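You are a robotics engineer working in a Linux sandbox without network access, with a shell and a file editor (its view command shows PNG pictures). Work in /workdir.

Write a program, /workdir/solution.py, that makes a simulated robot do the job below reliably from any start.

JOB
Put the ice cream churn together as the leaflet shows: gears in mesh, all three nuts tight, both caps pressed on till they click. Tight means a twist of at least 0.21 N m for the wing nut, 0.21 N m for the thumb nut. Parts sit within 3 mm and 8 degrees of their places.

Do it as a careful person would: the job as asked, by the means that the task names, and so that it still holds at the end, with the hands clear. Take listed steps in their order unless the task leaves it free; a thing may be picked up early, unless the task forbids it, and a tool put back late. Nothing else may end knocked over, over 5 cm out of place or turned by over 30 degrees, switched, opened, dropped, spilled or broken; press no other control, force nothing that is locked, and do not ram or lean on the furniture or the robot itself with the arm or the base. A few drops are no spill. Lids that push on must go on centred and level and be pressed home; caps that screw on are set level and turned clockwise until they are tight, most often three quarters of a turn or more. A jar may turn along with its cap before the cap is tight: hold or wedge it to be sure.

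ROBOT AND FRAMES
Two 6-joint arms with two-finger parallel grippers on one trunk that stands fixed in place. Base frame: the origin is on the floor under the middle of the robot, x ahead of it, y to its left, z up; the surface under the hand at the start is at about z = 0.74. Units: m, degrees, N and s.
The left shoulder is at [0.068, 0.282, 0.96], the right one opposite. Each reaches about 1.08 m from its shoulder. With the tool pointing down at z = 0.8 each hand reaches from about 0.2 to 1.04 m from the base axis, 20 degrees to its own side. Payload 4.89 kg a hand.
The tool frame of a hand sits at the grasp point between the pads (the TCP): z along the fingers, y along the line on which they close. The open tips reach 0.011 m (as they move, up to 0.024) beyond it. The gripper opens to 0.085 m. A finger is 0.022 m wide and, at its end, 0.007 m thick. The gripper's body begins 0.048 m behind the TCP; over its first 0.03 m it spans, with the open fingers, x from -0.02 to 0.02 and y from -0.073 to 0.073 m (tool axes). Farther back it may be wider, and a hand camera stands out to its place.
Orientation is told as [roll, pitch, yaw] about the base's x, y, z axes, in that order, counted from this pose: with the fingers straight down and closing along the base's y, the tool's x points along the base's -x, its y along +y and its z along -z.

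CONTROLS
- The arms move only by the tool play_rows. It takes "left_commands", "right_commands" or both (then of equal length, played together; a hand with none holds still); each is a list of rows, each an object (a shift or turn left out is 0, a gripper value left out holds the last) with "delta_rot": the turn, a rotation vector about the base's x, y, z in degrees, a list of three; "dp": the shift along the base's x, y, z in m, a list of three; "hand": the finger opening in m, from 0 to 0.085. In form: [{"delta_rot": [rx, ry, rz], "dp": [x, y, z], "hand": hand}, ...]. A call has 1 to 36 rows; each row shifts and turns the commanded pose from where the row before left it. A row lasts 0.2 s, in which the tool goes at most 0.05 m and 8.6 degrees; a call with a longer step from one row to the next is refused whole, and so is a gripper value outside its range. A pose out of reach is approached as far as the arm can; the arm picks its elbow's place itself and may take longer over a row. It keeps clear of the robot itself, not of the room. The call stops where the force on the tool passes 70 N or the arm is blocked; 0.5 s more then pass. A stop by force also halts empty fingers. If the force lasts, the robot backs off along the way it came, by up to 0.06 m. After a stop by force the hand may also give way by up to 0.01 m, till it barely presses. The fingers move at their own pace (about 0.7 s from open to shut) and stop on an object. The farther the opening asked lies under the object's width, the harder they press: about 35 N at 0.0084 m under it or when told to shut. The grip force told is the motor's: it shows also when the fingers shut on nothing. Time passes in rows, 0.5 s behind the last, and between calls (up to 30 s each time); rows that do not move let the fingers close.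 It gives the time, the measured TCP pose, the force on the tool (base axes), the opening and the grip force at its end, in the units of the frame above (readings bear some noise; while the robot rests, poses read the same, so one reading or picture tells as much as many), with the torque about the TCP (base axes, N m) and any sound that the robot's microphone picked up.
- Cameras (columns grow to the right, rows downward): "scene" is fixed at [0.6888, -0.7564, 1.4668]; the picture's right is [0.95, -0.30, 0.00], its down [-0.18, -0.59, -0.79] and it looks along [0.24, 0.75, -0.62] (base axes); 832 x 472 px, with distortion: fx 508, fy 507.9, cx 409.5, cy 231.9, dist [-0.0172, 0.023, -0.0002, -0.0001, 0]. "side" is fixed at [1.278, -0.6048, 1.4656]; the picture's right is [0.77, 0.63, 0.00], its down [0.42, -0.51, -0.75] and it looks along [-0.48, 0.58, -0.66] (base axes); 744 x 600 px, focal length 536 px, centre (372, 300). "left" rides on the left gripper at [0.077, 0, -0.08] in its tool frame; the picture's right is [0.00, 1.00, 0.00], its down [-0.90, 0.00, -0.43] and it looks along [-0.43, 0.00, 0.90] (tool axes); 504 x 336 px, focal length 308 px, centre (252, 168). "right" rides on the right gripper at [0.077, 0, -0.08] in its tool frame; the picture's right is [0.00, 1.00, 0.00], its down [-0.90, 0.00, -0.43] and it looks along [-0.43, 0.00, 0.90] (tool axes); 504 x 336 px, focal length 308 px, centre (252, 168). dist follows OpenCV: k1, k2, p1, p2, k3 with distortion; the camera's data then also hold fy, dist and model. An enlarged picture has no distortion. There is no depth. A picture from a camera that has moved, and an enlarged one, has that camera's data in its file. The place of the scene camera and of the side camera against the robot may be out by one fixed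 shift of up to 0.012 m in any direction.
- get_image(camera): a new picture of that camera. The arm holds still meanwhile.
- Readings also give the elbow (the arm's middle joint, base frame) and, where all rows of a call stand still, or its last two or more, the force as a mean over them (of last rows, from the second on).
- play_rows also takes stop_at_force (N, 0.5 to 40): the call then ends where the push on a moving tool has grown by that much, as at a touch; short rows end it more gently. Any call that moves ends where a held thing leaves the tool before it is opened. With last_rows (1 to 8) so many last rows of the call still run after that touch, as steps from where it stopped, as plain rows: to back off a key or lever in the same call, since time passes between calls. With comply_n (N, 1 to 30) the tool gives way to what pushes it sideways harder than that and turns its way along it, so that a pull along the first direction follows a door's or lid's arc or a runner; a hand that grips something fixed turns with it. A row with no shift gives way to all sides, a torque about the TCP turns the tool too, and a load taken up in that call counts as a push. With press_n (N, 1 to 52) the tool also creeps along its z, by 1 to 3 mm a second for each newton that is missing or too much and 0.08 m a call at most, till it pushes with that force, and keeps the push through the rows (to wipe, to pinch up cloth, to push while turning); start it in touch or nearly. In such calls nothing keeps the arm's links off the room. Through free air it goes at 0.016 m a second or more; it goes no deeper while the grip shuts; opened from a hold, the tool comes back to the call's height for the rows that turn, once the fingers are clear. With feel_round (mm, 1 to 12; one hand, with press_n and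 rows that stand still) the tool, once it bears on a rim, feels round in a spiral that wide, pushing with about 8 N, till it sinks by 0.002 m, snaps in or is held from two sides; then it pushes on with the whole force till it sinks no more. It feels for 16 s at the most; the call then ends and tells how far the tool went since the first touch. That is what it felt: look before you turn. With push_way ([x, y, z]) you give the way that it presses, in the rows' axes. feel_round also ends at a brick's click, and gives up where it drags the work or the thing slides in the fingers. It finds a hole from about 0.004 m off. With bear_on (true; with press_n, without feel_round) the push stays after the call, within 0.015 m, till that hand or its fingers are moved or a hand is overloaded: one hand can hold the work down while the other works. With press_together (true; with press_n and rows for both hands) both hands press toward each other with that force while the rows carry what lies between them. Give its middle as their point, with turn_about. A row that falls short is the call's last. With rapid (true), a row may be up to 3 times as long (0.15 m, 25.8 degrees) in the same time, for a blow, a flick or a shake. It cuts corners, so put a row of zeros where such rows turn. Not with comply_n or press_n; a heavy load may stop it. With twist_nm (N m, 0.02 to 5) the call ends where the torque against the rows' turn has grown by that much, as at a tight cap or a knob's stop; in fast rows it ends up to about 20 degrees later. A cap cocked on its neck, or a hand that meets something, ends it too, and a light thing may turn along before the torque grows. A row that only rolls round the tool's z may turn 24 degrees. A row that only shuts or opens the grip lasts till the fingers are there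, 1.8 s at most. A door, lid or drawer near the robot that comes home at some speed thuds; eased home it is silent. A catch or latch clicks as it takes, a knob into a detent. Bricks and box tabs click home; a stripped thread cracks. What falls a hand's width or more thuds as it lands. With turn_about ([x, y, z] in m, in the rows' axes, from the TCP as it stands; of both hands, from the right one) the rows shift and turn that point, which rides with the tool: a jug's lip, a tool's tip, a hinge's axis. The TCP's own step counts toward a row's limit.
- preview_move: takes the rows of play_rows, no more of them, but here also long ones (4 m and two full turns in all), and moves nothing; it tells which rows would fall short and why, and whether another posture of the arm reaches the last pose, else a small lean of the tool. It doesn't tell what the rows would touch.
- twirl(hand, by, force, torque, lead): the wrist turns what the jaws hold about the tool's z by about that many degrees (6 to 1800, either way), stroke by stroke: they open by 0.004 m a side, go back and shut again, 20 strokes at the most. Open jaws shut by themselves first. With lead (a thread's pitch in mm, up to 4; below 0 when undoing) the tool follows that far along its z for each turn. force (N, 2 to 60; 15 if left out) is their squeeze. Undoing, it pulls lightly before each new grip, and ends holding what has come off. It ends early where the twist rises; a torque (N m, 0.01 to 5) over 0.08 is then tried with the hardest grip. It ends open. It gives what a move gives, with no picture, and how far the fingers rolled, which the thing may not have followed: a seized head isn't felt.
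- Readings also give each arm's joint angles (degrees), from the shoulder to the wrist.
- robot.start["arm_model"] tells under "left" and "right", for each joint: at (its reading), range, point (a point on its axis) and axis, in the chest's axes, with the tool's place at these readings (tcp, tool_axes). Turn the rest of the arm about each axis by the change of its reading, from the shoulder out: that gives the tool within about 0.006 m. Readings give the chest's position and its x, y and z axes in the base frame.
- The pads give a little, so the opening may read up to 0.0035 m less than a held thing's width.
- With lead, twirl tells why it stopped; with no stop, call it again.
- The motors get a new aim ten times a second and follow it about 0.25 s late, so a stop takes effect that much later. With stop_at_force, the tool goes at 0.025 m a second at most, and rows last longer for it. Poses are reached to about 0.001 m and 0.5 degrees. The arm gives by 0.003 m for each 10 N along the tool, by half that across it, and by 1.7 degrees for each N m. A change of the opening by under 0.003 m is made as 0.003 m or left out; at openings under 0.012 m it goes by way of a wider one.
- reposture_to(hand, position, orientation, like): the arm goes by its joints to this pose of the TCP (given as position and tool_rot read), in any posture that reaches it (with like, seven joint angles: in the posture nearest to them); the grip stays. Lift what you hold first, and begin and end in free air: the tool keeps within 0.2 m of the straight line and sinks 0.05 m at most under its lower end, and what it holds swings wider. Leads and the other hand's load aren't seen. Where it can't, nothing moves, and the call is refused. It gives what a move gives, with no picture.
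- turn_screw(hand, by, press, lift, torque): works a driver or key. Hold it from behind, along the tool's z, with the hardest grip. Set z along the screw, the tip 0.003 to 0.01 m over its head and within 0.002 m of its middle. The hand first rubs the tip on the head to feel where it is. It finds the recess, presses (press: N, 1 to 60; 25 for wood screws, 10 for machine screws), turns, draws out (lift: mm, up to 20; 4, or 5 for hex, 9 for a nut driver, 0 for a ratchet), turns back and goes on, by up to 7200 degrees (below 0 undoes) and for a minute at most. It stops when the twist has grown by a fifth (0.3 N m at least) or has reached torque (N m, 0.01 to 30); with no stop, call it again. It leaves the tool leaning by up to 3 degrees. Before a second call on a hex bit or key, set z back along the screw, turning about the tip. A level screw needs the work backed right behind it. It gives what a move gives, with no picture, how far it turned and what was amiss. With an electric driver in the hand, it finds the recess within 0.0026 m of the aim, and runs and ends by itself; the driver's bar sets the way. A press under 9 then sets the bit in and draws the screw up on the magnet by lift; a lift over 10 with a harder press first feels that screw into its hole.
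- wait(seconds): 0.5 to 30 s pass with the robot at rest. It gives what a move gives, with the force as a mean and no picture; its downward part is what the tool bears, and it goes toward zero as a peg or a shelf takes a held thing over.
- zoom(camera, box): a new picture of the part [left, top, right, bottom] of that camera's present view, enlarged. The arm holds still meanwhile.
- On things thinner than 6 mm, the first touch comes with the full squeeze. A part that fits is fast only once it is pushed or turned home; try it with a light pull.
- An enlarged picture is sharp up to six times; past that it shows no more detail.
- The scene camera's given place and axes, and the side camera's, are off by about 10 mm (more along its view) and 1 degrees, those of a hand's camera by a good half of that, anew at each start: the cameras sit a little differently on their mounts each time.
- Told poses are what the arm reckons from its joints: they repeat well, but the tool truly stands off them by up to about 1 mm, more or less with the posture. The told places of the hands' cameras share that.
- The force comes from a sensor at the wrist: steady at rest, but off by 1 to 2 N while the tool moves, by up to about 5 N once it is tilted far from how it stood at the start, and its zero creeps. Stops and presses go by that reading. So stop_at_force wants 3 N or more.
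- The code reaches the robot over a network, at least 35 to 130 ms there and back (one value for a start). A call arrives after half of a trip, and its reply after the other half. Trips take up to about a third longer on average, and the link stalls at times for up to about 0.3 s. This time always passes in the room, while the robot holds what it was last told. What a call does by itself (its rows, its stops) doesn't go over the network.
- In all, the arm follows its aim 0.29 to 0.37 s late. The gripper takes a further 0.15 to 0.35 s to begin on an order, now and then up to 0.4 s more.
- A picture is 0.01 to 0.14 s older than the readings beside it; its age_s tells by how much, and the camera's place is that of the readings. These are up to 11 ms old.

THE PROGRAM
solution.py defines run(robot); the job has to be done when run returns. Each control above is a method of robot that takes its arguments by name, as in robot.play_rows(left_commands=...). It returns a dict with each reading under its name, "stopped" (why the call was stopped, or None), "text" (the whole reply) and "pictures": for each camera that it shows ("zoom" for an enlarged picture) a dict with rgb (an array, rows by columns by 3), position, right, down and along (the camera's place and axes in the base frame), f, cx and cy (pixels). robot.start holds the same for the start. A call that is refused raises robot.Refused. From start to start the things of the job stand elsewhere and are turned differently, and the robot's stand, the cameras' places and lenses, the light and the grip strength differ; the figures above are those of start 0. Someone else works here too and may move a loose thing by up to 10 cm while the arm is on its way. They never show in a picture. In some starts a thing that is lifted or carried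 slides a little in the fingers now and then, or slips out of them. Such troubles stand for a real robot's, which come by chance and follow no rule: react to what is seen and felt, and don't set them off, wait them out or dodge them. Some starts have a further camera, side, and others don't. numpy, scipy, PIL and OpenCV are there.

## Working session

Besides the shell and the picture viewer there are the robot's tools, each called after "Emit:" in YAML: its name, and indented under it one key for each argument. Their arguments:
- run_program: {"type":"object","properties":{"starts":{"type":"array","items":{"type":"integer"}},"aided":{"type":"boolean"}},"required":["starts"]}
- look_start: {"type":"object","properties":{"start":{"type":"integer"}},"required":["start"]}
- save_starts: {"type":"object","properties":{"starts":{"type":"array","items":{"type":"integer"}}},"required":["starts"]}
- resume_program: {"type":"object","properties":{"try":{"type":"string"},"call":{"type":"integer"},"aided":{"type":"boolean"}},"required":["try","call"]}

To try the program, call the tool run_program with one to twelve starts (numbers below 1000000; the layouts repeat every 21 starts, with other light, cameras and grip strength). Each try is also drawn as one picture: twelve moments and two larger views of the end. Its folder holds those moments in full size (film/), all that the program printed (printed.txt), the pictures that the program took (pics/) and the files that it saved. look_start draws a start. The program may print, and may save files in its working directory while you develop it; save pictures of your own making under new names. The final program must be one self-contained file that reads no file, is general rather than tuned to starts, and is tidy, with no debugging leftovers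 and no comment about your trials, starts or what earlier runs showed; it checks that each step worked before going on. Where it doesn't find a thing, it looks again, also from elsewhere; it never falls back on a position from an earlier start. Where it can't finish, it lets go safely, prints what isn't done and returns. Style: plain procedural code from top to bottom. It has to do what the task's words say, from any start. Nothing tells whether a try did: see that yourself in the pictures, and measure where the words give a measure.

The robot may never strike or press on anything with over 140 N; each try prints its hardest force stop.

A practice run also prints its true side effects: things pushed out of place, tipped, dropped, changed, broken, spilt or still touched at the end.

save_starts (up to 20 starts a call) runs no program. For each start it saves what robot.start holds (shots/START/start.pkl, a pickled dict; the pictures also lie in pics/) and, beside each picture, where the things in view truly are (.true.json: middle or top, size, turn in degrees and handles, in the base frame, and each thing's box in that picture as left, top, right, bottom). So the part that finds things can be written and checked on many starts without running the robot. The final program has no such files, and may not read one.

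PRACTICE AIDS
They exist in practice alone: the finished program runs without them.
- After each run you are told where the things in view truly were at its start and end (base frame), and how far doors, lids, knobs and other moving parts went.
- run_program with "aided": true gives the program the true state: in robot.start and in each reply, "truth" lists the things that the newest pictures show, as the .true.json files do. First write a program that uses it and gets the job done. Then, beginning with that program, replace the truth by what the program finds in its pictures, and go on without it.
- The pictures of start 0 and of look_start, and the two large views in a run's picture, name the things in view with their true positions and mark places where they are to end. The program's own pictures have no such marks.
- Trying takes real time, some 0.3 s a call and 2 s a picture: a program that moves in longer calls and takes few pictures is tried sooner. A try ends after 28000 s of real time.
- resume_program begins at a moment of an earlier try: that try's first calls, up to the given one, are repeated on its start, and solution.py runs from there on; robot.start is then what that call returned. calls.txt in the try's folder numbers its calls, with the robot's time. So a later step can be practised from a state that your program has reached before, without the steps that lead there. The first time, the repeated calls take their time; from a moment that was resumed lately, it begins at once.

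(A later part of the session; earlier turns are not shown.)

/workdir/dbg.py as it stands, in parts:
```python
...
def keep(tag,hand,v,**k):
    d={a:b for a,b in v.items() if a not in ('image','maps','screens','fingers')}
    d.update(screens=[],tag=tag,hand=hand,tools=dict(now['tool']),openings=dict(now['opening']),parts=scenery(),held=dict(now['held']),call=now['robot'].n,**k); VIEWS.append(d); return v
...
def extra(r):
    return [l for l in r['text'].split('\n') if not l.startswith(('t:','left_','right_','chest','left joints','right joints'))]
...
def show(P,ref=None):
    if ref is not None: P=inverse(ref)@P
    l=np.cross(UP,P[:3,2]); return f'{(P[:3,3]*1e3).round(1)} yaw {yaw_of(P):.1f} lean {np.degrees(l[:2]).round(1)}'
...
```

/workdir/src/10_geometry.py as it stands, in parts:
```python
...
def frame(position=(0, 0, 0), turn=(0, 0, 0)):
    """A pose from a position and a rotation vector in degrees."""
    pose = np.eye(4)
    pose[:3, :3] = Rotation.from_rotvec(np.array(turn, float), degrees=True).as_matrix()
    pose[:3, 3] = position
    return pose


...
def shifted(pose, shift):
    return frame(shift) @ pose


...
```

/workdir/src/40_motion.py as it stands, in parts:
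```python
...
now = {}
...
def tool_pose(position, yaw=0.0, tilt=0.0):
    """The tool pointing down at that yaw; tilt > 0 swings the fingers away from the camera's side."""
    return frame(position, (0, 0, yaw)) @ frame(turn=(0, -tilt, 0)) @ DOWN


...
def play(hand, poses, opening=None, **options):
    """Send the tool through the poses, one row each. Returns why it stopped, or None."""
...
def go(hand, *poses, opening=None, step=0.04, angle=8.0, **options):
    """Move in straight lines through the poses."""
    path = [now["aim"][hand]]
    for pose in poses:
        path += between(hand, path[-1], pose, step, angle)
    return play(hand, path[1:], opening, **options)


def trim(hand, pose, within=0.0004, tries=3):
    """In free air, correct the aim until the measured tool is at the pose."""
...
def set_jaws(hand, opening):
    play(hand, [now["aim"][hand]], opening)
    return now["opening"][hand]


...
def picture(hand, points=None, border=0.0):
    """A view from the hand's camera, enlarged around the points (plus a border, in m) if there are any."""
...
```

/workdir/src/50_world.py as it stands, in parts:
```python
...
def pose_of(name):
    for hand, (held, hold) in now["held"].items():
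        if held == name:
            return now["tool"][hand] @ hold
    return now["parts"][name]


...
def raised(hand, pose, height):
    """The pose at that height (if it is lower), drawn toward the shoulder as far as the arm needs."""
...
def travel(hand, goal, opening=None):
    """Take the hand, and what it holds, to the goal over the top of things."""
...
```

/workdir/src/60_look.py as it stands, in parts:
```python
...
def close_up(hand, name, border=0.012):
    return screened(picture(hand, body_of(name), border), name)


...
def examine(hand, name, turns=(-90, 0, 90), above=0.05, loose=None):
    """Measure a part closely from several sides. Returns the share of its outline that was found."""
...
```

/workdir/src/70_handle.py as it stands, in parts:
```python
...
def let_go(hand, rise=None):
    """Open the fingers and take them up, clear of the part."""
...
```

```bash
cd /workdir && cat src/60_look.py src/70_handle.py
```

```text
# ---------------------------------------------------------------- looking for parts

BENCH = ((0.615, 1.12), (-0.6, 0.6))
SURVEY = {"left": ((0.68, 0.05, 0), (0.68, 0.36, 0), (0.8, 0.14, 12), (0.8, 0.38, 12)),
          "right": ((0.68, -0.05, 0), (0.68, -0.36, 0), (0.8, -0.14, 12), (0.8, -0.38, 12))}


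def screened(view, name):
    """The view, told which other things may hide the named part."""
    eye, target = view["camera"][:3, 3], body_of(name).mean(0)
    reach = np.linalg.norm(body_of(name) - target, axis=1).max()
    view["screens"] = [(shape_of(other), place) for other, place in scenery(name).items()
                       if segment_distance(body_of(other), eye, target).min() < reach + 0.01]
    return view


def close_up(hand, name, border=0.012):
    return screened(picture(hand, body_of(name), border), name)


def share_in_sight(hand, tool, name, opening=0.085):
    """How much of a part's outline the camera would see from that pose of the tool."""
    view = dict(now["lens"][hand], camera=camera_at(hand, tool))
    view["fingers"] = finger_mask(view, tool, opening)
    shape, pose = shape_of(name), pose_of(name)
    everything = visible_edges(dict(view, margin=-1e4, screens=[]), shape, pose)[3].sum()
    return visible_edges(screened(view, name), shape, pose)[3].sum() / everything


def viewpoint(hand, name, turn=0.0, above=0.1):
    """A free pose of the tool with a clear, steep view of the part, as near that turn of the wrist as may be."""
    body, cloud = body_of(name), cloud_of(scenery())
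    middle, best = np.append(body.mean(0)[:2], body[:, 2].max()), None
    options = [(abs(swing) / 400 + tilt / 150 + rise * 1.5, swing, tilt, rise)
               for swing in (0, 45, -45, 90, -90, 135, -135) for tilt in (0, 12, 24) for rise in (0, 0.06, 0.12, 0.18)]
    for cost, swing, tilt, rise in sorted(options):
        if best and best[0] < cost:
            break
        yaw = arm_heading(hand, tool_pose(middle)) + turn + swing
        tool = tool_pose(middle, yaw, tilt)
        tool = raised(hand, shifted(tool, -(above + rise) * tool[:3, 2]), 0.0)
        if reachable(hand, tool) and hand_room(hand, tool, 0.085, cloud) > 0.018:
            cost += 1.5 * (1 - share_in_sight(hand, tool, name)) + gap(tool[:3, 3], middle)
            best = min(best or (np.inf,), (cost, tool), key=lambda entry: entry[0])
    if not best:
        raise Trouble("the " + name + " can't be looked at")
    return best[1]


def settle(views, name, half, loose=None):
    """Fit a part that stands level near its known pose. Returns the pose and the share of its outline found."""
    shape, symmetry = KINDS[kind_of(name)]
    pose, _ = search(views, shape, pose_of(name), half, 10.0 * bool(symmetry))
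    return refine(views, shape, pose, loose or (0.004, 0.004, 0.001, 0, 0, 4 * bool(symmetry)))


def solve_mount(views, guess):
    """The correction to the camera's told place that makes all views of the gear frame agree."""
    shape = KINDS["frame"][0]
    marks = np.array([[110, 0, 10], [-110, 0, 10], [0, 0, 10], [0, 20, 10], [0, -20, 10]]) * MM
    seen = []
    for view in views:
        pose, _ = search([view], shape, guess, 0.03, 4, rises=span(0.02, 0.01))
        pose, _ = refine([view], shape, pose, (0.005, 0.005, 0.008, 1, 1, 2))
        seen.append(project(view, apply(pose, marks)))

    def unpack(values):
        return frame(values[:3], values[3:6]), nudged(guess, [*values[6:9], 0, 0, values[9]])

    def misfit(values):
        correction, pose = unpack(values)
        errors = [project(view, apply(pose, marks), view["told"] @ correction) - pixels for view, pixels in zip(views, seen)]
        return np.append(errors, values[8] / 0.003)

    def layout(values):
        correction, pose = unpack(rough + values)
        return [(view, shape, pose, view["told"] @ correction) for view in views]

    loose = np.array([0.003] * 3 + [0.5] * 3 + [0.003] * 3 + [1.0])
    rough = least_squares(misfit, np.zeros(10), loss="soft_l1", x_scale=loose).x
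    fine, support = adjust(layout, loose)
    return (*unpack(rough + fine), support)


def calibrate(hand):
    """Find how the hand's camera really sits, and the table's height, from views all round the gear frame."""
    middle = now["parts"]["frame"][:3, 3] + (-0.03, 0.02 * SIDE[hand], 0.22)
    facing = arm_heading(hand, tool_pose(middle))
    stations = [((0, 0, 0), facing + turn * SIDE[hand], 0) for turn in (-135, -45, 45, 135)]
    stations += [((-0.02, -0.09, 0), 0, 0), ((-0.02, 0.09, 0), 0, 0), ((-0.12, 0, 0), 0, 20), ((0, 0, 0.1), 0, -10)]
    views = []
    for shift, yaw, tilt in stations:
        travel(hand, raised(hand, tool_pose(middle + shift, yaw, tilt), 0.0))
        views.append(picture(hand, body_of("frame"), 0.03))
    correction, pose, support = solve_mount(views, now["parts"]["frame"])
    if support < 0.65:
        raise Trouble("the " + hand + " camera could not be calibrated")
    now["correction"][hand], now["parts"]["frame"], now["table"][hand] = correction, pose, pose[2, 3]


def survey(hand):
    """Wide views of the hand's half of the bench."""
    views = []
    for x, y, tilt in SURVEY[hand]:
        travel(hand, raised(hand, tool_pose((x, y, now["table"][hand] + 0.28), 0.0, tilt), 0.0), 0.085)
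        views.append(dict(picture(hand), hand=hand))
    return views


def spot(name, views, middle=None, half=None):
    """The likeliest standing places of a part in wide views, around a point or on the whole bench."""
    others = [(shape_of(other), place) for other, place in scenery(name).items()]
    for view in views:
        view["screens"] = others
    if middle is None:
        middle, half = np.mean(BENCH, 1), np.ptp(BENCH, axis=1) / 2
    pose = upright(middle[0], middle[1], np.mean(list(now["table"].values())))
    return [trial for score, trial in candidates(views, *KINDS[kind_of(name)], pose, half, others) if score > 0.3]


def confirm(hand, name, half=0.008):
    """Look at a part from where the hand is. If it is about where it was, note its pose and return True."""
    pose, support = settle([close_up(hand, name, half + 0.006)], name, half)
    if support > 0.55:
        now["parts"][name] = pose
    return support > 0.55


def adopt(hand, name, guesses):
    """Look closely at the guessed places of a part in turn, until it is found at one."""
    for guess in guesses:
        now["parts"][name] = guess
        travel(hand, viewpoint(hand, name), 0.085)
        if confirm(hand, name):
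            return True
    return False


def nearer_hand(pose):
    return "left" if pose[1, 3] > 0 else "right"


def examine(hand, name, turns=(-90, 0, 90), above=0.05, loose=None):
    """Measure a part closely from several sides. Returns the share of its outline that was found."""
    views = []
    for turn in turns:
        travel(hand, viewpoint(hand, name, turn, above), 0.085)
        views.append(close_up(hand, name))
    now["parts"][name], support = settle(views, name, 0.006, loose)
    return support


# ---------------------------------------------------------------- taking hold of parts

# kind: its grips, as (offset of the grip from the part's axis, height of the grip's middle, lowest height of the finger
# tips, width, room for the open fingers (all mm), turns of the hand against the part)
ALL_ROUND = tuple(range(0, 360, 15))
GRIPS = {
    "tub": [((0, 90), 124, 106, 11, 26, (0, 180))],
    "can": [((0, side * 46.5), 109, 98, 3, 16, ALL_ROUND) for side in (1, -1)],
    "dasher": [((0, 0), 126, 112, 10, 24, ALL_ROUND)],
    "slat": [((x, 0), 83, 74, 6, 12, (0, 180)) for x in (0, 3, -3)],
    "lid": [((0, 0), 18, 11.5, 27.6, 16, ALL_ROUND)],
    "frame": [((0, 0), 6, 2, 40, 18, (0, 180))],
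    "wing nut": [((0, 0), 6, 2, 16, 14, (0, 180))],
    "large gear": [((0, 0), 15, 10.5, 22, 16, (0, 90, 180, 270))],
    "small gear": [((0, 0), 28, 19, 27.4, 14, ALL_ROUND)],
    "crank": [((0, 0), 6, 2, 29.7, 14, (0, 180))],
    "shaft cap": [((0, 0), 8, 3, 17.8, 14, ALL_ROUND)],
    "grip cap": [((0, 0), 8, 3, 17.8, 14, ALL_ROUND)],
    "thumb nut": [((0, 0), 10, 4.5, 26.4, 14, ALL_ROUND)],
    "grip": [((0, 0), 27, 18, 23.7, 14, ALL_ROUND)],
}


def grasps(name, tilt):
    """The ways to hold a part with the tool tilted about its closing line: (tool in the part's frame, width, opening)."""
    ways = []
    for (x, y), middle, lowest, width, room, turns in GRIPS[kind_of(name)]:
        beyond = (middle - lowest - 11 * abs(np.sin(np.radians(tilt)))) / np.cos(np.radians(tilt))
        back = frame((0, 0, beyond * MM - tip_reach(width * MM)))
        for turn in turns:
            place = apply(upright(0, 0, 0, turn * (turns is ALL_ROUND)), (x * MM, y * MM, middle * MM))
            ways.append((tool_pose(place, turn, tilt) @ back, width * MM, (width + room) * MM))
    return ways


def station_cost(hand, tool, opening, cloud, rise, memory):
    """How awkward it is for the hand to be at a pose and to rise from it; infinite if it can't."""
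    key = (id(cloud), *np.round(tool[:3].ravel(), 4))
    if key not in memory:
        memory[key] = np.inf
        if reachable(hand, tool) and reachable(hand, shifted(tool, rise * UP)):
            room = min(hand_room(hand, shifted(tool, share * rise * UP), opening, cloud) for share in (0, 0.4, 1))
            if room > 0.0005:
                memory[key] = max(0.0, 1 - room / 0.012) ** 2 * 3 + (stretch(hand, tool)[1] / 150) ** 2 / 2
    return memory[key]


def plan_grasp(hand, name, goals, lift, depth, tilts=(0, 8, 16, 24, 32), places=None):
    """The least awkward way to take the part, lift it straight up, and lower it by depth to one of the goals.

    Returns (cost, tool in the part's frame, width, opening, goal), or None."""
    places = scenery(name) if places is None else places
    cloud, memory, best = cloud_of(places), {}, None
    for size in tilts:
        if best and best[0] < size / 12:
            break
        for tilt in {size, -size}:
            for grasp, width, opening in grasps(name, tilt):
                cost = size / 12 + station_cost(hand, pose_of(name) @ grasp, opening, cloud, lift, memory)
                for goal in goals if cost < (best or (np.inf,))[0] else ():
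                    total = cost + station_cost(hand, goal @ grasp, min(opening, width + 0.01), cloud, depth, memory)
                    if total < (best or (np.inf,))[0]:
                        best = (total, grasp, width, opening, goal)
    return best


def equivalents(name, pose):
    """The poses in which the part looks the same."""
    return [pose @ upright(0, 0, 0, turn) for turn in range(0, 360, KINDS[kind_of(name)][1] or 15)]


def locate(hand, name):
    if not adopt(hand, name, [pose_of(name)]):
        raise Trouble("the " + name + " is not where it was")


def grasp_part(hand, name, goals, lift, depth, tilts=(0, 8, 16, 24, 32, 40, 48)):
    """Close the hand on a part so that it can go to one of the goals. Returns that goal."""
    locate(hand, name)
    plan = plan_grasp(hand, name, goals, lift, depth, tilts)
    if not plan:
        raise Trouble("there is no room to take the " + name)
    _, grasp, width, opening, goal = plan
    tool = pose_of(name) @ grasp
    rise = body_of(name)[:, 2].max() - tool[2, 3] + 0.04
    travel(hand, raised(hand, tool, tool[2, 3] + rise), opening)
    if not confirm(hand, name, 0.004):
        raise Trouble("the " + name + " is not where it was")
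    tool = pose_of(name) @ grasp
    go(hand, raised(hand, tool, tool[2, 3] + rise))
    if go(hand, tool, stop_at_force=8):
        raise Trouble("the hand met something at the " + name)
    trim(hand, tool)
    if abs(set_jaws(hand, 0.0) + 0.001 - width) > 0.0035:
        raise Trouble("the hand missed the " + name)
    now["held"][hand] = (name, inverse(now["tool"][hand]) @ pose_of(name))
    now["release"][hand] = min(opening, width + 0.01)
    return goal


def let_go(hand, rise=None):
    """Open the fingers and take them up, clear of the part."""
    name = now["held"][hand][0]
    now["parts"][name] = pose_of(name)
    del now["held"][hand]
    set_jaws(hand, now["release"][hand])
    tool = now["aim"][hand]
    go(hand, raised(hand, tool, body_of(name)[:, 2].max() + 0.04))


def tool_for(hand, pose):
    """The tool's pose that puts the held part at the pose."""
    return pose @ inverse(now["held"][hand][1])


def regard(hand):
    """Measure how the held part sits in the fingers. Returns the share of its outline that was found."""
    name, hold = now["held"][hand]
    view, tool, shape = close_up(hand, name, 0.006), now["tool"][hand], shape_of(name)
    pads = (0, 0, tip_reach(now["opening"][hand]) - 0.008)

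    def layout(values):
        return [(view, shape, tool @ nudged(hold, values, pads), view["camera"])]

    values, support = adjust(layout, (0.0015, 0.001, 0.0005, 0.4, 1.0, 0.5), (8, 6, 4, 3, 2, 1.5, 1.2))
    now["held"][hand] = (name, nudged(hold, values, pads))
    print('  regard',name,f'{support:.2f}',(values[:3]*1e3).round(2),values[3:].round(2)); keep('regard',hand,view,name=name,pose=pose_of(name))
    return support
```

```bash
cd /workdir && cat mk.sh dbg.py xl.py e.py see.py dev.py; ls runs; grep -n -i -E "click|sound|heard" runs/020_start0/printed.txt | head
```

```text
#!/bin/bash
# usage: mk.sh exp.py [state.pkl] -> dev solution
cd /workdir; cat src/*.py dbg.py "$1" > solution.py
if [ -n "$2" ]; then python3 -c "
import sys,base64,zlib,pickle
b=open('$2','rb').read(); open('solution.py','a').write('\nSTATE=%r\n'%base64.b64encode(zlib.compress(b))); print('resume at call',pickle.loads(b)[0])"; fi
python3 -m py_compile solution.py


# ======== development helpers
import pickle, time, base64, zlib
np.set_printoptions(suppress=True,linewidth=200,precision=4)
VIEWS=[]
class Counted:
    def __init__(s,r,n=0): s.r=r; s.n=n; s.start=r.start; s.Refused=r.Refused; s.truth=r.start.get('truth')
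    def __getattr__(s,k):
        f=getattr(s.r,k)
        def call(**a):
            s.n+=1; r=f(**a)
            if r.get('truth'): s.truth=r['truth']
            if k not in('zoom','get_image'):
                opts={x:y for x,y in a.items() if not x.endswith('commands')}
                if r.get('stopped') or opts or TRACE:
                    h=a.get('hand') or ('left' if 'left_commands' in a else 'right' if 'right_commands' in a else LAST[0]); LAST[0]=h
                    if r.get('stopped') or TRACE or set(opts)-{'stop_at_force'}: print(f'  #{s.n}',k,opts,line_of(r,h))
            return r
        return call
TRACE=False; LAST=['left']
def line_of(r,h):
    return ' '.join(map(str,[h[0],r.get('t'),r[h+'_position'],r[h+'_tool_rot'],'F',r[h+'_contact_force'],'T',r[h+'_ft_torque'],'op',r[h+'_opening'],r[h+'_gripper_force'],(r['stopped'] or '')[:75],*[l for l in extra(r) if l!=r['stopped']]]))
def keep(tag,hand,v,**k):
    d={a:b for a,b in v.items() if a not in ('image','maps','screens','fingers')}
    d.update(screens=[],tag=tag,hand=hand,tools=dict(now['tool']),openings=dict(now['opening']),parts=scenery(),held=dict(now['held']),call=now['robot'].n,**k); VIEWS.append(d); return v
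def dump(): pickle.dump(VIEWS,open('views.pkl','wb'))
def extra(r):
    return [l for l in r['text'].split('\n') if not l.startswith(('t:','left_','right_','chest','left joints','right joints'))]
def brief(h,tag=''): print(tag,line_of(now['reply'],h))
def truth():
    T={}
    for t in now['robot'].truth or []:
        n=t['name']
        while n in T: n+='2'
        T[n]=t
    return T
def show(P,ref=None):
    if ref is not None: P=inverse(ref)@P
    l=np.cross(UP,P[:3,2]); return f'{(P[:3,3]*1e3).round(1)} yaw {yaw_of(P):.1f} lean {np.degrees(l[:2]).round(1)}'
def checkpoint(tag):
    print('CHECK',tag,'call',now['robot'].n,'t',now['reply'].get('t'))
    pickle.dump((now['robot'].n,{k:v for k,v in now.items() if k not in('robot','reply')}),open(f'state_{tag.replace(" ","_")}.pkl','wb'))
STATE=None
def begin(robot):
    if STATE:
        n,st=pickle.loads(zlib.decompress(base64.b64decode(STATE))); now.clear(); now.update(st); now['robot']=Counted(robot,n); now['reply']=robot.start
    else: wake(Counted(robot))
_settle=settle
def settle(views,name,half,*a,**k):
    p,s=_settle(views,name,half,*a,**k); print(f'  settle {name} {s:.2f}',show(p),'moved',((p-pose_of(name))[:3,3]*1e3).round(1))
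    for v in views: keep('settle '+name,min(SIDE,key=lambda h:gap(now['tool'][h][:3,3],v['camera'][:3,3])),v,name=name,pose=p)
    return p,s
def run(robot):
    begin(robot)
    try: main()
    except Trouble as e: print('TROUBLE',e)
    finally: dump()
def insert(h,goal,depth,over=.004,force=4,past=.004):
    n=now['held'][h][0]
    travel(h,tool_for(h,shifted(goal,(0,0,depth+over))))
    trim(h,tool_for(h,shifted(goal,(0,0,depth+over)))); keep('wide',h,close_up(h,n,.015))
    go(h,tool_for(h,shifted(goal,(0,0,-past))),stop_at_force=force); print('left',n,show(pose_of(n),goal))
def take(h,n,goal,lift,depth,**k):
    goal=grasp_part(h,n,equivalents(n,goal),lift,depth,**k); brief(h,'grasped')
    name,hold=now['held'][h]; v=close_up(h,n,.006)
    p,s=refine([v],shape_of(n),pose_of(n),(.001,.001,0,0,0,2*bool(KINDS[kind_of(n)][1]))); print('  base',round(s,2),show(p,pose_of(n))); keep('base',h,v,name=n,pose=p)
    now['held'][h]=(n,inverse(now['tool'][h])@p)
    go(h,shifted(now['aim'][h],(0,0,lift)),step=.01); return goal
def sight(h,n,local,radius=.012,turns=(-100,0,100),yaw=0):
    P=apply(pose_of(n),np.array(local)*MM); V=[]
    for t in turns:
        T=tool_pose(P+(0,0,.05),arm_heading(h,tool_pose(P))+t)
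        travel(h,raised(h,T,0),.085); V.append(screened(picture(h,[P],radius),n))
    p,_=search(V,shape_of(n),pose_of(n),.002); p,s=refine(V,shape_of(n),p,(.002,.002,.001,0,0,yaw),P); print('  sight',n,round(s,2),show(p,pose_of(n)))
    for v in V: keep('sight',h,v,name=n,pose=p)
    now['parts'][n]=p
def press(h,n,goal):
    for k in range(14):
        play(h,[shifted(now['aim'][h],(0,0,-.0015))]*3); brief(h,'push'); print('    ',show(pose_of(n),goal))
        if now['force'][h][2]>48: break
def main():
    h='right'; tub=pose_of('tub'); S=pose_of('small gear')
    G=min(equivalents('small gear',S),key=lambda g:abs(wrap(yaw_of(g)-yaw_of(tub)+78.75))); now['parts']['crank']=G@frame((0,0,.0363))
    sight(h,'dasher',(0,0,165),.015); D=pose_of('dasher')
    goal=take(h,'shaft cap',D@frame((0,0,.161)),.02,.02,tilts=(0,8,16)); insert(h,goal,.012)
    checkpoint('cap on')
    press(h,'shaft cap',goal)
    go(h,shifted(now['tool'][h],(0,0,0))); let_go(h); examine(h,'shaft cap',loose=(.001,.001,.004,0,0,0)); print(show(pose_of('shaft cap'),tub))
    checkpoint('cap')
    sight(h,'small gear',(0,0,52),.015); S=pose_of('small gear')
    goal=take(h,'thumb nut',S@frame((0,0,.0463)),.02,.02,tilts=(0,)); insert(h,goal,.012)
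    checkpoint('thumb on')
# see.py run [tagprefix] [cols] [scale] [index slice]
from dev import *
run=sorted(glob.glob(f'runs/{sys.argv[1]}*'))[-1]; D=load(run+'/views.pkl'); pre=tuple(sys.argv[2].split(',')) if len(sys.argv)>2 else ('',)
D=[d for d in D if d['tag'].startswith(pre)]
if len(sys.argv)>5: D=eval('D['+sys.argv[5]+']') if ':' in sys.argv[5] else [D[int(i)] for i in sys.argv[5].split(',')]
ims=[]; sc=float(sys.argv[4]) if len(sys.argv)>4 else 1
for d in D:
    it=[(shape_of(d['name']),d['pose'])] if 'pose' in d else []
    if it: d['screens']=[(shape_of(n),p) for n,p in d['parts'].items() if n!=d['name']]
    im=draw(d,it,sc); cv2.putText(im,f"{d['call']} {d['tag']}",(3,12),0,.45,(0,255,255)); ims.append(im)
sheet(ims,int(sys.argv[3]) if len(sys.argv)>3 else 3)
import glob,pickle,sys,time
for _f in sorted(glob.glob('src/*.py')):
    try: exec(open(_f).read())
    except FileNotFoundError: pass
np.set_printoptions(suppress=True,linewidth=160,precision=3)
def toolpose(d):
    T=np.eye(4); T[:3,:3]=Rotation.from_euler('xyz',d['rot'],degrees=True).as_matrix()@np.diag([-1.,1,-1]); T[:3,3]=d['pos']; return T
def draw(view,items,sc=1,camera=None):
    im=cv2.resize(view['rgb'][:,:,::-1].copy(),None,fx=sc,fy=sc,interpolation=cv2.INTER_CUBIC)
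    for shape,pose in items:
        _,px,n,sh=visible_edges(view,shape,pose,camera)
        for p in px[sh]:
            cv2.circle(im,tuple((((p+.5)*sc-.5)*16).astype(int)),14,(255,0,255),-1,cv2.LINE_AA,4)
    return im
def sheet(ims,cols,name='v/a.png'):
    h=max(i.shape[0] for i in ims); w=max(i.shape[1] for i in ims); rows=(len(ims)+cols-1)//cols
    M=np.zeros((rows*h,cols*w,3),np.uint8)
    for k,i in enumerate(ims):
        r,c=divmod(k,cols); M[r*h:r*h+i.shape[0],c*w:c*w+i.shape[1]]=i
    cv2.imwrite(name,M)

now['shoulder']={'left':np.array([.06,.42,.96]),'right':np.array([.06,-.42,.96])}
def thaw(d):
    v=dict(d); v['image']=cv2.GaussianBlur(np.log(v['rgb'].astype(np.float32)+40),(0,0),0.8)
    v['size']=v['rgb'].shape[1::-1]
    if 'fingers' not in v: v['fingers']=finger_mask(v,v['tool'],v['opening'])
    return v
def load(f): return [thaw(d) for d in pickle.load(open(f,'rb'))]
def measure(fn,dims,V,pose,loose=1.0,fixed=(),spreads=(7,5,4,3,2,1.5,1.2,1.2),pl=(.002,.002,.0003,1e-6,1e-6,2)):
    names=[k for k in dims if k not in fixed]; n=len(names)
    L=np.array([loose]*n+list(pl)+[.0002]*(2*len(V)))
    def lay(y):
        d=dict(dims); d.update({k:dims[k]+y[i] for i,k in enumerate(names)})
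        sh=fn(**d); P=nudged(pose,y[n:n+6])
        return d,sh,[shifted(P,[y[n+6+2*i],y[n+7+2*i],0]) for i in range(len(V))],P
    y=np.zeros(len(L))
    for sp in spreads:
        d,sh,Ps,_=lay(y); A=[]
        for v,P in zip(V,Ps):
            pts,px,nr,shown=visible_edges(v,sh,P); o,st=nearest_edges(v,px,nr,sp); A.append((shown,nr,px+o[:,None]*nr,st))
        def mis(y):
            d,sh,Ps,_=lay(y); out=[]
            for v,P,(shown,nr,px,st) in zip(V,Ps,A):
                pts,_=outline(sh,apply(inverse(P),v['camera'][:3,3])); out.append(((project(v,apply(P,pts))-px)*nr).sum(1)[shown])
            return np.concatenate(out)
        st=np.concatenate([a[3][a[0]] for a in A]); e=mis(y); J=np.column_stack([(mis(y+s*1e-3)-e)*1e3 for s in np.diag(L)])
        tr=st**2/(st**2+.03**2); s=np.zeros(len(L))
        for _ in range(5):
            w=tr/(1+((e+J@s)/(.5*sp))**2)/4
            s=-np.linalg.solve((J.T*w)@J+np.eye(len(L)),(J.T*w)@e+y/L)
        y=y+s*L
    d,sh,Ps,P=lay(y)
    print({k:round(float(v),2) for k,v in d.items()},'pose',(P[:3,3]*1e3).round(1),round(yaw_of(P),1),'sup',round(float(np.mean(tr*(abs(e+J@s)<1.2))),2))
    return d,sh,Ps,P
TN={'churn tub':'tub','cream can':'can','scraper slat':'slat','can lid':'lid','gear frame':'frame','crank arm':'crank','crank grip':'grip'}
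def true_parts(things):
    out=[]
    for t in things:
        k=TN.get(t['name'],t['name']); c=np.array(t['centre']); P=upright(c[0],c[1],t['foot_top_z'][0],t['yaw'])
        if k=='crank': P=P@frame((-.0305,0,0))
        out.append((k,P))
        if k=='dasher' and c[2]<0.842 and c[1]>0.2: out.append(('stand',P@frame((0,-.029,-.015))))
    return out
002_start0
003_start0
004_start0
005_start0
007_start0
008_start0
009_start0
010_start10
010_start14
010_start15
010_start17
010_start3
010_start4
010_start5
010_start7
011_start0
012_start0
013_start0
014_start0
015_start0
016_start0
017_start0
018_start0
019_start0
020_start0
```

```bash
cd /workdir && cat runs/020_start0/printed.txt | cut -c1-330; ls runs/020_start0; cat runs/020_start0/calls.txt | tail -50 | cut -c1-200
```

```text
  sight dasher 0.57 [ 0.1 -0.2 -0. ] yaw 0.0 lean [0. 0.]
  settle shaft cap 0.87 [ 908.  -272.2  740.7] yaw 0.0 lean [0. 0.] moved [-1.7 -0.   1.4]
  settle shaft cap 0.78 [ 907.8 -272.3  740.9] yaw 0.0 lean [0. 0.] moved [-0.2 -0.   0.2]
grasped r 626.3 [0.908, -0.2719, 0.7675] [-0.2, -0.3, 14.9] F [-0.7, 0.3, -0.2] T [-0.04, -0.15, 0.03] op 0.0179 34.8 
  base 0.7 [-0.6  0.2  0. ] yaw 0.0 lean [-0. -0.]
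  #363 play_rows {'stop_at_force': 4} r 637.0 [0.7146, 0.0126, 0.9469] [-0.5, -0.3, -0.5] F [-0.7, 0.9, 0.8] T [-0.1, -0.08, 0.03] op 0.0179 35.0 stopped in row 1 (right hand): the force on the tool changed by as much as 
left shaft cap [-0.5 -0.3  3.7] yaw -0.2 lean [-0.3 -0.1]
CHECK cap on call 363 t 637.0
push r 638.4 [0.7146, 0.0126, 0.9468] [-0.4, -0.3, -0.5] F [-0.9, 0.8, 3.5] T [-0.11, -0.1, 0.03] op 0.0179 34.6 
     [-0.6 -0.3  3.6] yaw -0.2 lean [-0.2 -0.1]
push r 639.7 [0.7147, 0.0127, 0.9468] [-0.4, -0.4, -0.5] F [-0.8, 0.5, 5.5] T [-0.09, -0.08, 0.04] op 0.0179 34.8 
     [-0.4 -0.1  3.6] yaw -0.2 lean [-0.2 -0.1]
push r 641.0 [0.7149, 0.0128, 0.9467] [-0.4, -0.4, -0.6] F [-1.1, 0.4, 7.0] T [-0.07, -0.11, 0.03] op 0.0179 34.5 
     [-0.3  0.   3.5] yaw -0.3 lean [-0.2 -0.1]
push r 642.3 [0.7151, 0.013, 0.9467] [-0.4, -0.5, -0.5] F [-1.0, 0.2, 10.6] T [-0.07, -0.07, 0.04] op 0.0179 34.7 
     [-0.1  0.3  3.5] yaw -0.2 lean [-0.1 -0.2]
push r 643.6 [0.7154, 0.0134, 0.947] [-0.4, -0.5, -0.6] F [-1.7, 0.4, 12.9] T [-0.12, -0.12, 0.03] op 0.0179 35.4 
     [0.1 0.7 3.8] yaw -0.3 lean [-0.1 -0.2]
push r 644.9 [0.7148, 0.0129, 0.9467] [-0.3, -0.6, -0.5] F [-1.1, 0.7, 15.6] T [-0.1, -0.09, 0.04] op 0.0179 34.6 
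     [-0.3  0.2  3.5] yaw -0.2 lean [-0.  -0.3]
push r 646.2 [0.7153, 0.0133, 0.9467] [-0.3, -0.7, -0.6] F [-1.7, 0.3, 17.9] T [-0.13, -0.12, 0.03] op 0.0179 34.7 
     [0.1 0.7 3.5] yaw -0.3 lean [ 0.  -0.4]
push r 647.6 [0.7151, 0.0133, 0.9458] [-0.3, -0.8, -0.6] F [-1.7, 0.2, 19.6] T [-0.07, -0.18, 0.03] op 0.0179 35.1 
     [-0.   0.6  2.6] yaw -0.3 lean [ 0.  -0.5]
push r 648.9 [0.7154, 0.0132, 0.9445] [-0.2, -0.8, -0.6] F [-1.3, 0.4, 19.3] T [-0.06, -0.12, 0.03] op 0.0179 34.7 
     [0.3 0.7 1.3] yaw -0.3 lean [ 0.1 -0.5]
push r 650.2 [0.7152, 0.013, 0.9427] [-0.2, -0.8, -0.6] F [-1.2, 0.5, 18.7] T [-0.06, -0.12, 0.02] op 0.0179 34.7 
     [ 0.1  0.4 -0.5] yaw -0.3 lean [ 0.1 -0.5]
push r 651.5 [0.7156, 0.0131, 0.9422] [-0.2, -0.9, -0.6] F [-1.0, 0.0, 20.8] T [-0.01, -0.09, 0.03] op 0.0179 34.9 
     [ 0.5  0.6 -1. ] yaw -0.3 lean [ 0.2 -0.6]
push r 652.8 [0.7156, 0.0131, 0.9422] [-0.2, -0.9, -0.6] F [-1.2, -0.1, 22.4] T [-0.03, -0.1, 0.02] op 0.0179 34.8 
     [ 0.5  0.6 -1. ] yaw -0.3 lean [ 0.2 -0.6]
push r 654.1 [0.7153, 0.0131, 0.9414] [-0.2, -0.6, -0.5] F [-2.6, -0.7, 25.1] T [-0.04, 0.02, 0.02] op 0.0179 34.7 
     [ 0.1  0.5 -1.8] yaw -0.2 lean [ 0.1 -0.3]
push r 655.6 [0.7152, 0.0131, 0.9414] [-0.1, -0.7, -0.5] F [-1.6, 0.0, 26.4] T [-0.11, 0.07, 0.03] op 0.0179 34.3 
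     [ 0.   0.6 -1.8] yaw -0.2 lean [ 0.2 -0.4]
  settle shaft cap 0.29 [714.4  14.2 914.9] yaw -15.4 lean [-0.  -0.4] moved [-0.1  1.1  0.2]
[ -1.1  -1.5 176. ] yaw 74.1 lean [ 0.4 -0. ]
CHECK cap call 386 t 669.8
  sight small gear 0.6 [0.2 0.2 0.4] yaw -0.0 lean [-0. -0.]
  settle thumb nut 0.54 [ 726.1 -157.4  739. ] yaw 0.0 lean [0. 0.] moved [-0.6 -0.7 -0.3]
TROUBLE the thumb nut is not where it was
calls.txt
film
film.png
pics
printed.txt
solution.py
state_cap.pkl
state_cap_on.pkl
views.pkl
345 608.7 s zoom
346 613.8 s play_rows
347 614.0 s zoom
348 619.4 s play_rows
349 619.5 s zoom
350 620.5 s play_rows
351 622.2 s play_rows
352 623.2 s play_rows
353 624.1 s play_rows
354 625.0 s play_rows
355 626.3 s play_rows
356 626.4 s zoom
357 627.7 s play_rows
358 632.6 s play_rows
359 633.5 s play_rows
360 634.4 s play_rows
361 635.3 s play_rows
362 635.5 s zoom
363 637.0 s play_rows
364 638.4 s play_rows
365 639.7 s play_rows
366 641.0 s play_rows
367 642.3 s play_rows
368 643.6 s play_rows
369 644.9 s play_rows
370 646.2 s play_rows
371 647.6 s play_rows
372 648.9 s play_rows
373 650.2 s play_rows
374 651.5 s play_rows
375 652.8 s play_rows
376 654.1 s play_rows
377 655.6 s play_rows
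378 656.5 s play_rows
379 658.3 s play_rows
380 659.2 s play_rows
381 662.4 s play_rows
382 662.5 s zoom
383 666.1 s play_rows
384 666.2 s zoom
385 669.8 s play_rows
386 669.9 s zoom
387 676.5 s play_rows
388 676.6 s zoom
389 680.3 s play_rows
390 680.4 s zoom
391 684.2 s play_rows
392 684.3 s zoom
393 688.6 s play_rows
394 688.7 s zoom
```

View /workdir/start0/pics/000_scene.png

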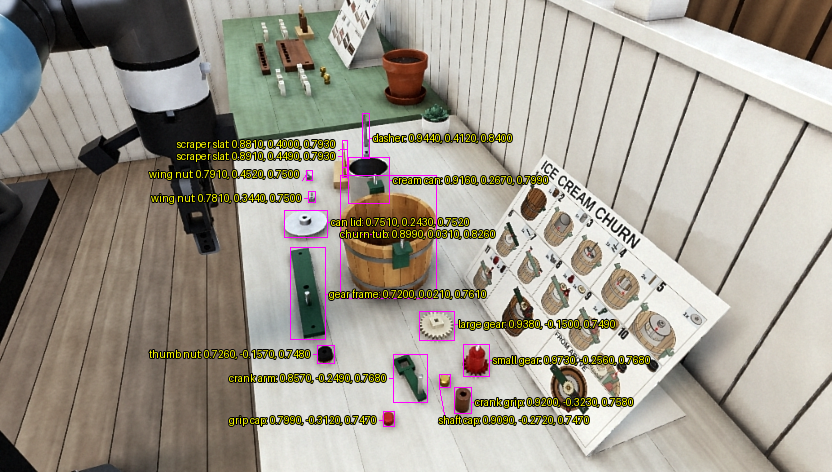

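```bash
cd /workdir && cat > e.py <<'EOF'
def main():
    h='right'; tub=pose_of('tub'); D=pose_of('dasher'); goal=D@frame((0,0,.161))
    for k in range(24):
        play(h,[shifted(now['aim'][h],(0,0,-.001))]*2); r=now['reply']
        print(k,round(now['force'][h][2],1),round((pose_of('shaft cap')-goal)[2,3]*1e3,1),extra(r),[a for a in r if a not in now['robot'].start])
        if now['force'][h][2]>48: break
    print(r['text'])
    go(h,shifted(now['tool'][h],(0,0,0))); let_go(h); examine(h,'shaft cap',loose=(.001,.001,.004,0,0,0)); print(show(pose_of('shaft cap'),tub))
EOF
cat xl.py e.py > exp.py; ./mk.sh exp.py runs/020_start0/state_cap_on.pkl
```

```text
resume at call 363
```

Emit:
resume_program:
  try: "020_start0"
  call: 363

```text
start 0: the program ran to its end; ended at 679 s after 33 calls; force stops 0; side effects: none; picture: runs/021_start0/film.png
truly, at the start (base frame, m): churn tub middle [0.899, 0.031, 0.826], turned -92.0 degrees; cream can middle [0.916, 0.267, 0.799], turned -94.0 degrees; dasher middle [0.944, 0.412, 0.84], turned -102.0 degrees; scraper slat middle [0.891, 0.449, 0.793], turned -102.0 degrees; scraper slat middle [0.881, 0.4, 0.793], turned -102.0 degrees; can lid middle [0.751, 0.243, 0.752], turned -78.0 degrees; gear frame middle [0.72, 0.021, 0.761], turned -92.0 degrees; large gear middle [0.938, -0.15, 0.749], turned -91.0 degrees; small gear middle [0.973, -0.256, 0.768], turned -89.0 degrees; crank arm middle [0.857, -0.249, 0.768], turned -84.0 degrees; crank grip middle [0.92, -0.323, 0.758], turned -104.0 degrees; wing nut middle [0.781, 0.344, 0.75], turned -104.0 degrees; wing nut middle [0.791, 0.452, 0.75], turned -74.0 degrees; shaft cap middle [0.909, -0.272, 0.747], turned -94.0 degrees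; thumb nut middle [0.726, -0.157, 0.748], turned -100.0 degrees; grip cap middle [0.799, -0.312, 0.747], turned -125.0 degrees
truly, at the end (base frame, m): churn tub middle [0.716, 0.013, 0.826], turned -89.0 degrees; cream can middle [0.716, 0.013, 0.811], turned -123.0 degrees; can lid middle [0.715, 0.013, 0.877], turned -154.0 degrees; gear frame middle [0.716, 0.013, 0.911], turned -89.0 degrees; large gear middle [0.717, 0.013, 0.909], turned -90.0 degrees; small gear middle [0.716, -0.038, 0.929], turned -77.0 degrees; crank arm middle [0.677, -0.047, 0.953], turned -166.0 degrees; crank grip middle [0.92, -0.323, 0.758], turned -104.0 degrees; wing nut middle [0.781, 0.344, 0.75], turned -104.0 degrees; wing nut middle [0.791, 0.452, 0.75], turned -74.0 degrees; shaft cap middle [0.716, 0.013, 0.925], turned -107.0 degrees; thumb nut middle [0.726, -0.157, 0.748], turned -100.0 degrees; grip cap middle [0.799, -0.312, 0.747], turned -125.0 degrees
0 2.0 3.6 [] []
1 3.8 3.6 [] []
2 5.7 3.6 [] []
3 7.6 3.5 [] []
4 9.5 3.5 [] []
5 11.2 3.5 [] []
6 12.8 3.5 [] []
7 14.3 3.4 [] []
8 16.4 3.4 [] []
9 17.9 3.4 [] []
10 19.3 3.2 [] []
11 18.3 2.1 [] []
12 19.3 2.0 [] []
13 19.3 0.4 [] []
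14 19.1 -0.7 [] []
15 19.4 -1.2 [] []
16 21.5 -1.3 [] []
17 23.4 -1.3 [] []
18 24.5 -1.8 [] []
19 25.3 -1.8 [] []
20 27.0 -1.8 [] []
21 29.1 -1.8 [] []
22 30.9 -1.8 [] []
23 32.9 -1.8 [] []
t: 663.7
left_position: [0.5388, 0.4199, 1.0621]
left_tool_rot: [0.1, -0.1, -0.1]
left_contact_force: [0.6, -0.5, 0.3]
left_ft_torque: [0.08, 0.07, 0.0]
left_opening: 0.0853
left_gripper_force: 0.1
left_joint angles: [-16.2, -3.1, 0.0, 105.0, 102.0, 90.1, -16.3]
left_elbow: [0.0399, 0.4069, 1.384]
right_position: [0.7151, 0.0129, 0.9414]
right_tool_rot: [-0.1, -0.7, -0.6]
right_contact_force: [-2.3, -0.6, 32.9]
right_ft_torque: [-0.09, 0.11, 0.04]
right_opening: 0.0179
right_gripper_force: 34.8
right_joint angles: [23.7, 43.1, 0.0, 59.9, 103.6, 90.4, 24.3]
right_elbow: [0.323, -0.297, 1.2701]
right joints allow a turn about the tool's z of: [150.0, -200.0]
chest position: [-0.0005, 0.0002, 0.96]
chest axes: [[1.0, 0.0, 0.0008], [0.0, 1.0, 0.0001], [-0.0008, -0.0001, 1.0]]
  settle shaft cap 0.27 [716.   14.4 914.5] yaw -15.5 lean [ 0.1 -0.4] moved [ 1.4  1.4 -0.2]
[ -1.2   0.  175.6] yaw 74.0 lean [0.4 0.1]
```

```bash
cd /workdir && cat > e.py <<'EOF'
def main():
    h='right'; tub=pose_of('tub'); D=pose_of('dasher'); goal=D@frame((0,0,.161))
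    print(show(D,tub), show(pose_of('shaft cap'),tub), now['table'])
    r=now['robot'].get_image(camera='scene')
    for t in r.get('truth',[]):
        if 'cap' in t['name'] or 'dasher' in t['name'] or 'large' in t['name']: print(t)
    keep('a',h,close_up(h,'shaft cap',.01))
    l='left'; P=pose_of('shaft cap')[:3,3]
    T=tool_pose(P+(0,.12,.03),-90,55)
    go(l,raised(l,T,1.1),T); keep('a',l,picture(l,[P],.02))
EOF
cat xl.py e.py > exp.py; ./mk.sh exp.py runs/020_start0/state_cap_on.pkl
```

```text
resume at call 363
```

Emit:
resume_program:
  try: "020_start0"
  call: 363
  aided: true

```text
start 0: the program ran to its end; ended at 643 s after 4 calls; force stops 0; side effects: churn clip is still touched; picture: runs/022_start0/film.png
truly, at the start (base frame, m): churn tub middle [0.899, 0.031, 0.826], turned -92.0 degrees; cream can middle [0.916, 0.267, 0.799], turned -94.0 degrees; dasher middle [0.944, 0.412, 0.84], turned -102.0 degrees; scraper slat middle [0.891, 0.449, 0.793], turned -102.0 degrees; scraper slat middle [0.881, 0.4, 0.793], turned -102.0 degrees; can lid middle [0.751, 0.243, 0.752], turned -78.0 degrees; gear frame middle [0.72, 0.021, 0.761], turned -92.0 degrees; large gear middle [0.938, -0.15, 0.749], turned -91.0 degrees; small gear middle [0.973, -0.256, 0.768], turned -89.0 degrees; crank arm middle [0.857, -0.249, 0.768], turned -84.0 degrees; crank grip middle [0.92, -0.323, 0.758], turned -104.0 degrees; wing nut middle [0.781, 0.344, 0.75], turned -104.0 degrees; wing nut middle [0.791, 0.452, 0.75], turned -74.0 degrees; shaft cap middle [0.909, -0.272, 0.747], turned -94.0 degrees; thumb nut middle [0.726, -0.157, 0.748], turned -100.0 degrees; grip cap middle [0.799, -0.312, 0.747], turned -125.0 degrees
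truly, at the end (base frame, m): churn tub middle [0.716, 0.013, 0.826], turned -89.0 degrees; cream can middle [0.715, 0.013, 0.811], turned -123.0 degrees; dasher middle [0.715, 0.013, 0.842], turned -92.0 degrees; can lid middle [0.715, 0.013, 0.877], turned -154.0 degrees; gear frame middle [0.716, 0.013, 0.911], turned -89.0 degrees; large gear middle [0.715, 0.013, 0.909], turned -90.0 degrees; small gear middle [0.716, -0.038, 0.929], turned -77.0 degrees; crank arm middle [0.677, -0.047, 0.954], turned -167.0 degrees; crank grip middle [0.92, -0.323, 0.758], turned -104.0 degrees; wing nut middle [0.781, 0.344, 0.75], turned -104.0 degrees; wing nut middle [0.791, 0.452, 0.75], turned -74.0 degrees; shaft cap middle [0.715, 0.012, 0.927], turned -110.0 degrees; thumb nut middle [0.726, -0.157, 0.748], turned -100.0 degrees; grip cap middle [0.799, -0.312, 0.747], turned -125.0 degrees; drying block middle [0.915, 0.418, 0.752], turned -102.0 degrees
[ 0.5 -1.6 16.7] yaw -0.7 lean [0. 0.] [  0.6  -2.2 181.4] yaw 74.1 lean [-0.  -0.3] {'left': np.float64(0.739365243950794), 'right': np.float64(0.7392370981548797)}
{'name': 'dasher', 'centre': [0.715, 0.013, 0.842], 'size': [0.084, 0.016, 0.171], 'yaw': -92.0, 'tilt': 0, 'foot_top_z': [0.757, 0.928]}
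{'name': 'large gear', 'centre': [0.715, 0.013, 0.909], 'size': [0.065, 0.065, 0.018], 'yaw': -90.0, 'tilt': 0, 'foot_top_z': [0.9, 0.918]}
{'name': 'shaft cap', 'centre': [0.715, 0.012, 0.927], 'size': [0.018, 0.018, 0.014], 'yaw': -110.0, 'tilt': 0, 'foot_top_z': [0.919, 0.934]}
{'name': 'grip cap', 'centre': [0.799, -0.312, 0.747], 'size': [0.018, 0.018, 0.014], 'yaw': -125.0, 'tilt': 0, 'foot_top_z': [0.74, 0.754]}
```

```bash
cd /workdir && cat > e.py <<'EOF'
def tr(*names):
    r=now['robot'].get_image(camera='scene')
    for t in r.get('truth',[]):
        if t['name'] in names: print('   truth',t['name'],t['centre'],t['foot_top_z'],t['tilt'],t['yaw'])
def main():
    h='right'; tub=pose_of('tub'); D=pose_of('dasher'); goal=D@frame((0,0,.161)); now['parts']['shaft cap']=goal
    keep('a',h,close_up(h,'shaft cap',.01))
    T=tool_pose(goal[:3,3]+(0,0,.014+.024+.004),0)
    travel(h,T,0); trim(h,T); tr('shaft cap','dasher','large gear')
    go(h,shifted(T,(0,0,-.008)),stop_at_force=4)
    for k in range(16):
        play(h,[shifted(now['aim'][h],(0,0,-.002))]*2); r=now['reply']
        print(k,round(now['force'][h][2],1),round(((now['tool'][h]-goal)[2,3]-.024)*1e3,1),extra(r),[a for a in r if a not in now['robot'].start])
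        if now['force'][h][2]>48: break
    tr('shaft cap','dasher','large gear')
    go(h,shifted(now['tool'][h],(0,0,.03))); tr('shaft cap','dasher','large gear')
    set_jaws(h,.035); go(h,tool_pose(goal[:3,3]+(0,0,.004+.023),0)); set_jaws(h,0)
    for k in range(6):
        play(h,[shifted(now['aim'][h],(0,0,.001))]*2); r=now['reply']
        print(k,round(now['force'][h][2],1),round(((now['tool'][h]-goal)[2,3]-.024)*1e3,1),extra(r))
    tr('shaft cap','dasher','large gear')
EOF
cat xl.py e.py > exp.py; ./mk.sh exp.py runs/020_start0/state_cap.pkl
```

```text
resume at call 386
```

Emit:
resume_program:
  try: "020_start0"
  call: 386
  aided: true

```text
start 0: the program ran to its end; ended at 706 s after 34 calls; force stops 0; side effects: churn clip is still touched; picture: runs/023_start0/film.png
truly, at the start (base frame, m): churn tub middle [0.899, 0.031, 0.826], turned -92.0 degrees; cream can middle [0.916, 0.267, 0.799], turned -94.0 degrees; dasher middle [0.944, 0.412, 0.84], turned -102.0 degrees; scraper slat middle [0.891, 0.449, 0.793], turned -102.0 degrees; scraper slat middle [0.881, 0.4, 0.793], turned -102.0 degrees; can lid middle [0.751, 0.243, 0.752], turned -78.0 degrees; gear frame middle [0.72, 0.021, 0.761], turned -92.0 degrees; large gear middle [0.938, -0.15, 0.749], turned -91.0 degrees; small gear middle [0.973, -0.256, 0.768], turned -89.0 degrees; crank arm middle [0.857, -0.249, 0.768], turned -84.0 degrees; crank grip middle [0.92, -0.323, 0.758], turned -104.0 degrees; wing nut middle [0.781, 0.344, 0.75], turned -104.0 degrees; wing nut middle [0.791, 0.452, 0.75], turned -74.0 degrees; shaft cap middle [0.909, -0.272, 0.747], turned -94.0 degrees; thumb nut middle [0.726, -0.157, 0.748], turned -100.0 degrees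; grip cap middle [0.799, -0.312, 0.747], turned -125.0 degrees
truly, at the end (base frame, m): churn tub middle [0.716, 0.013, 0.826], turned -89.0 degrees; cream can middle [0.716, 0.014, 0.811], turned -123.0 degrees; can lid middle [0.716, 0.013, 0.877], turned -154.0 degrees; gear frame middle [0.716, 0.013, 0.911], turned -89.0 degrees; large gear middle [0.716, 0.012, 0.914], turned -91.0 degrees; small gear middle [0.716, -0.038, 0.929], turned -77.0 degrees; crank arm middle [0.677, -0.047, 0.954], turned -167.0 degrees; crank grip middle [0.92, -0.323, 0.758], turned -104.0 degrees; wing nut middle [0.781, 0.344, 0.75], turned -104.0 degrees; wing nut middle [0.791, 0.452, 0.75], turned -74.0 degrees; shaft cap middle [0.716, 0.013, 0.93], turned -108.0 degrees; thumb nut middle [0.726, -0.157, 0.748], turned -100.0 degrees; grip cap middle [0.799, -0.312, 0.747], turned -125.0 degrees
   truth dasher [0.715, 0.013, 0.842] [0.757, 0.928] 0 -91.0
   truth large gear [0.716, 0.013, 0.909] [0.9, 0.918] 0 -90.0
   truth shaft cap [0.715, 0.013, 0.925] [0.918, 0.932] 0 -108.0
  #393 play_rows {'stop_at_force': 4} r 678.5 [0.7137, 0.013, 0.9559] [0.0, 0.0, 0.2] F [-1.0, 0.1, 0.3] T [-0.04, -0.11, 0.03] op 0.0 24.8 stopped in row 1 (right hand): the force on the tool changed by as much as 
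0 2.8 15.2 [] ["right joints allow a turn about the tool's z of"]
1 6.8 15.2 [] ["right joints allow a turn about the tool's z of"]
2 10.3 15.2 [] ["right joints allow a turn about the tool's z of"]
3 14.0 15.2 [] ["right joints allow a turn about the tool's z of"]
4 17.6 15.3 [] ["right joints allow a turn about the tool's z of"]
5 21.2 15.2 [] ["right joints allow a turn about the tool's z of"]
6 24.7 14.9 [] ["right joints allow a turn about the tool's z of"]
7 28.4 14.9 [] ["right joints allow a turn about the tool's z of"]
8 31.9 14.9 [] ["right joints allow a turn about the tool's z of"]
9 35.5 14.9 [] ["right joints allow a turn about the tool's z of"]
10 39.1 14.8 [] ["right joints allow a turn about the tool's z of"]
11 42.7 14.8 [] ["right joints allow a turn about the tool's z of"]
12 46.6 14.8 [] ["right joints allow a turn about the tool's z of"]
13 50.1 14.8 [] ["right joints allow a turn about the tool's z of"]
   truth dasher [0.716, 0.014, 0.842] [0.757, 0.928] 0 -91.0
   truth large gear [0.716, 0.014, 0.909] [0.9, 0.918] 0 -91.0
   truth shaft cap [0.717, 0.014, 0.925] [0.918, 0.932] 0 -108.0
   truth dasher [0.716, 0.013, 0.842] [0.757, 0.928] 0 -91.0
   truth large gear [0.716, 0.014, 0.909] [0.9, 0.918] 0 -91.0
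   truth shaft cap [0.716, 0.013, 0.925] [0.918, 0.932] 0 -108.0
0 -0.8 3.7 []
1 -0.9 4.6 []
2 -2.7 6.0 []
3 -3.0 6.4 []
4 -3.0 8.0 []
5 -3.4 8.3 []
   truth dasher [0.716, 0.013, 0.848] [0.762, 0.933] 0 -91.0
   truth large gear [0.716, 0.012, 0.914] [0.905, 0.923] 0 -91.0
   truth shaft cap [0.716, 0.013, 0.93] [0.923, 0.937] 0 -108.0
```

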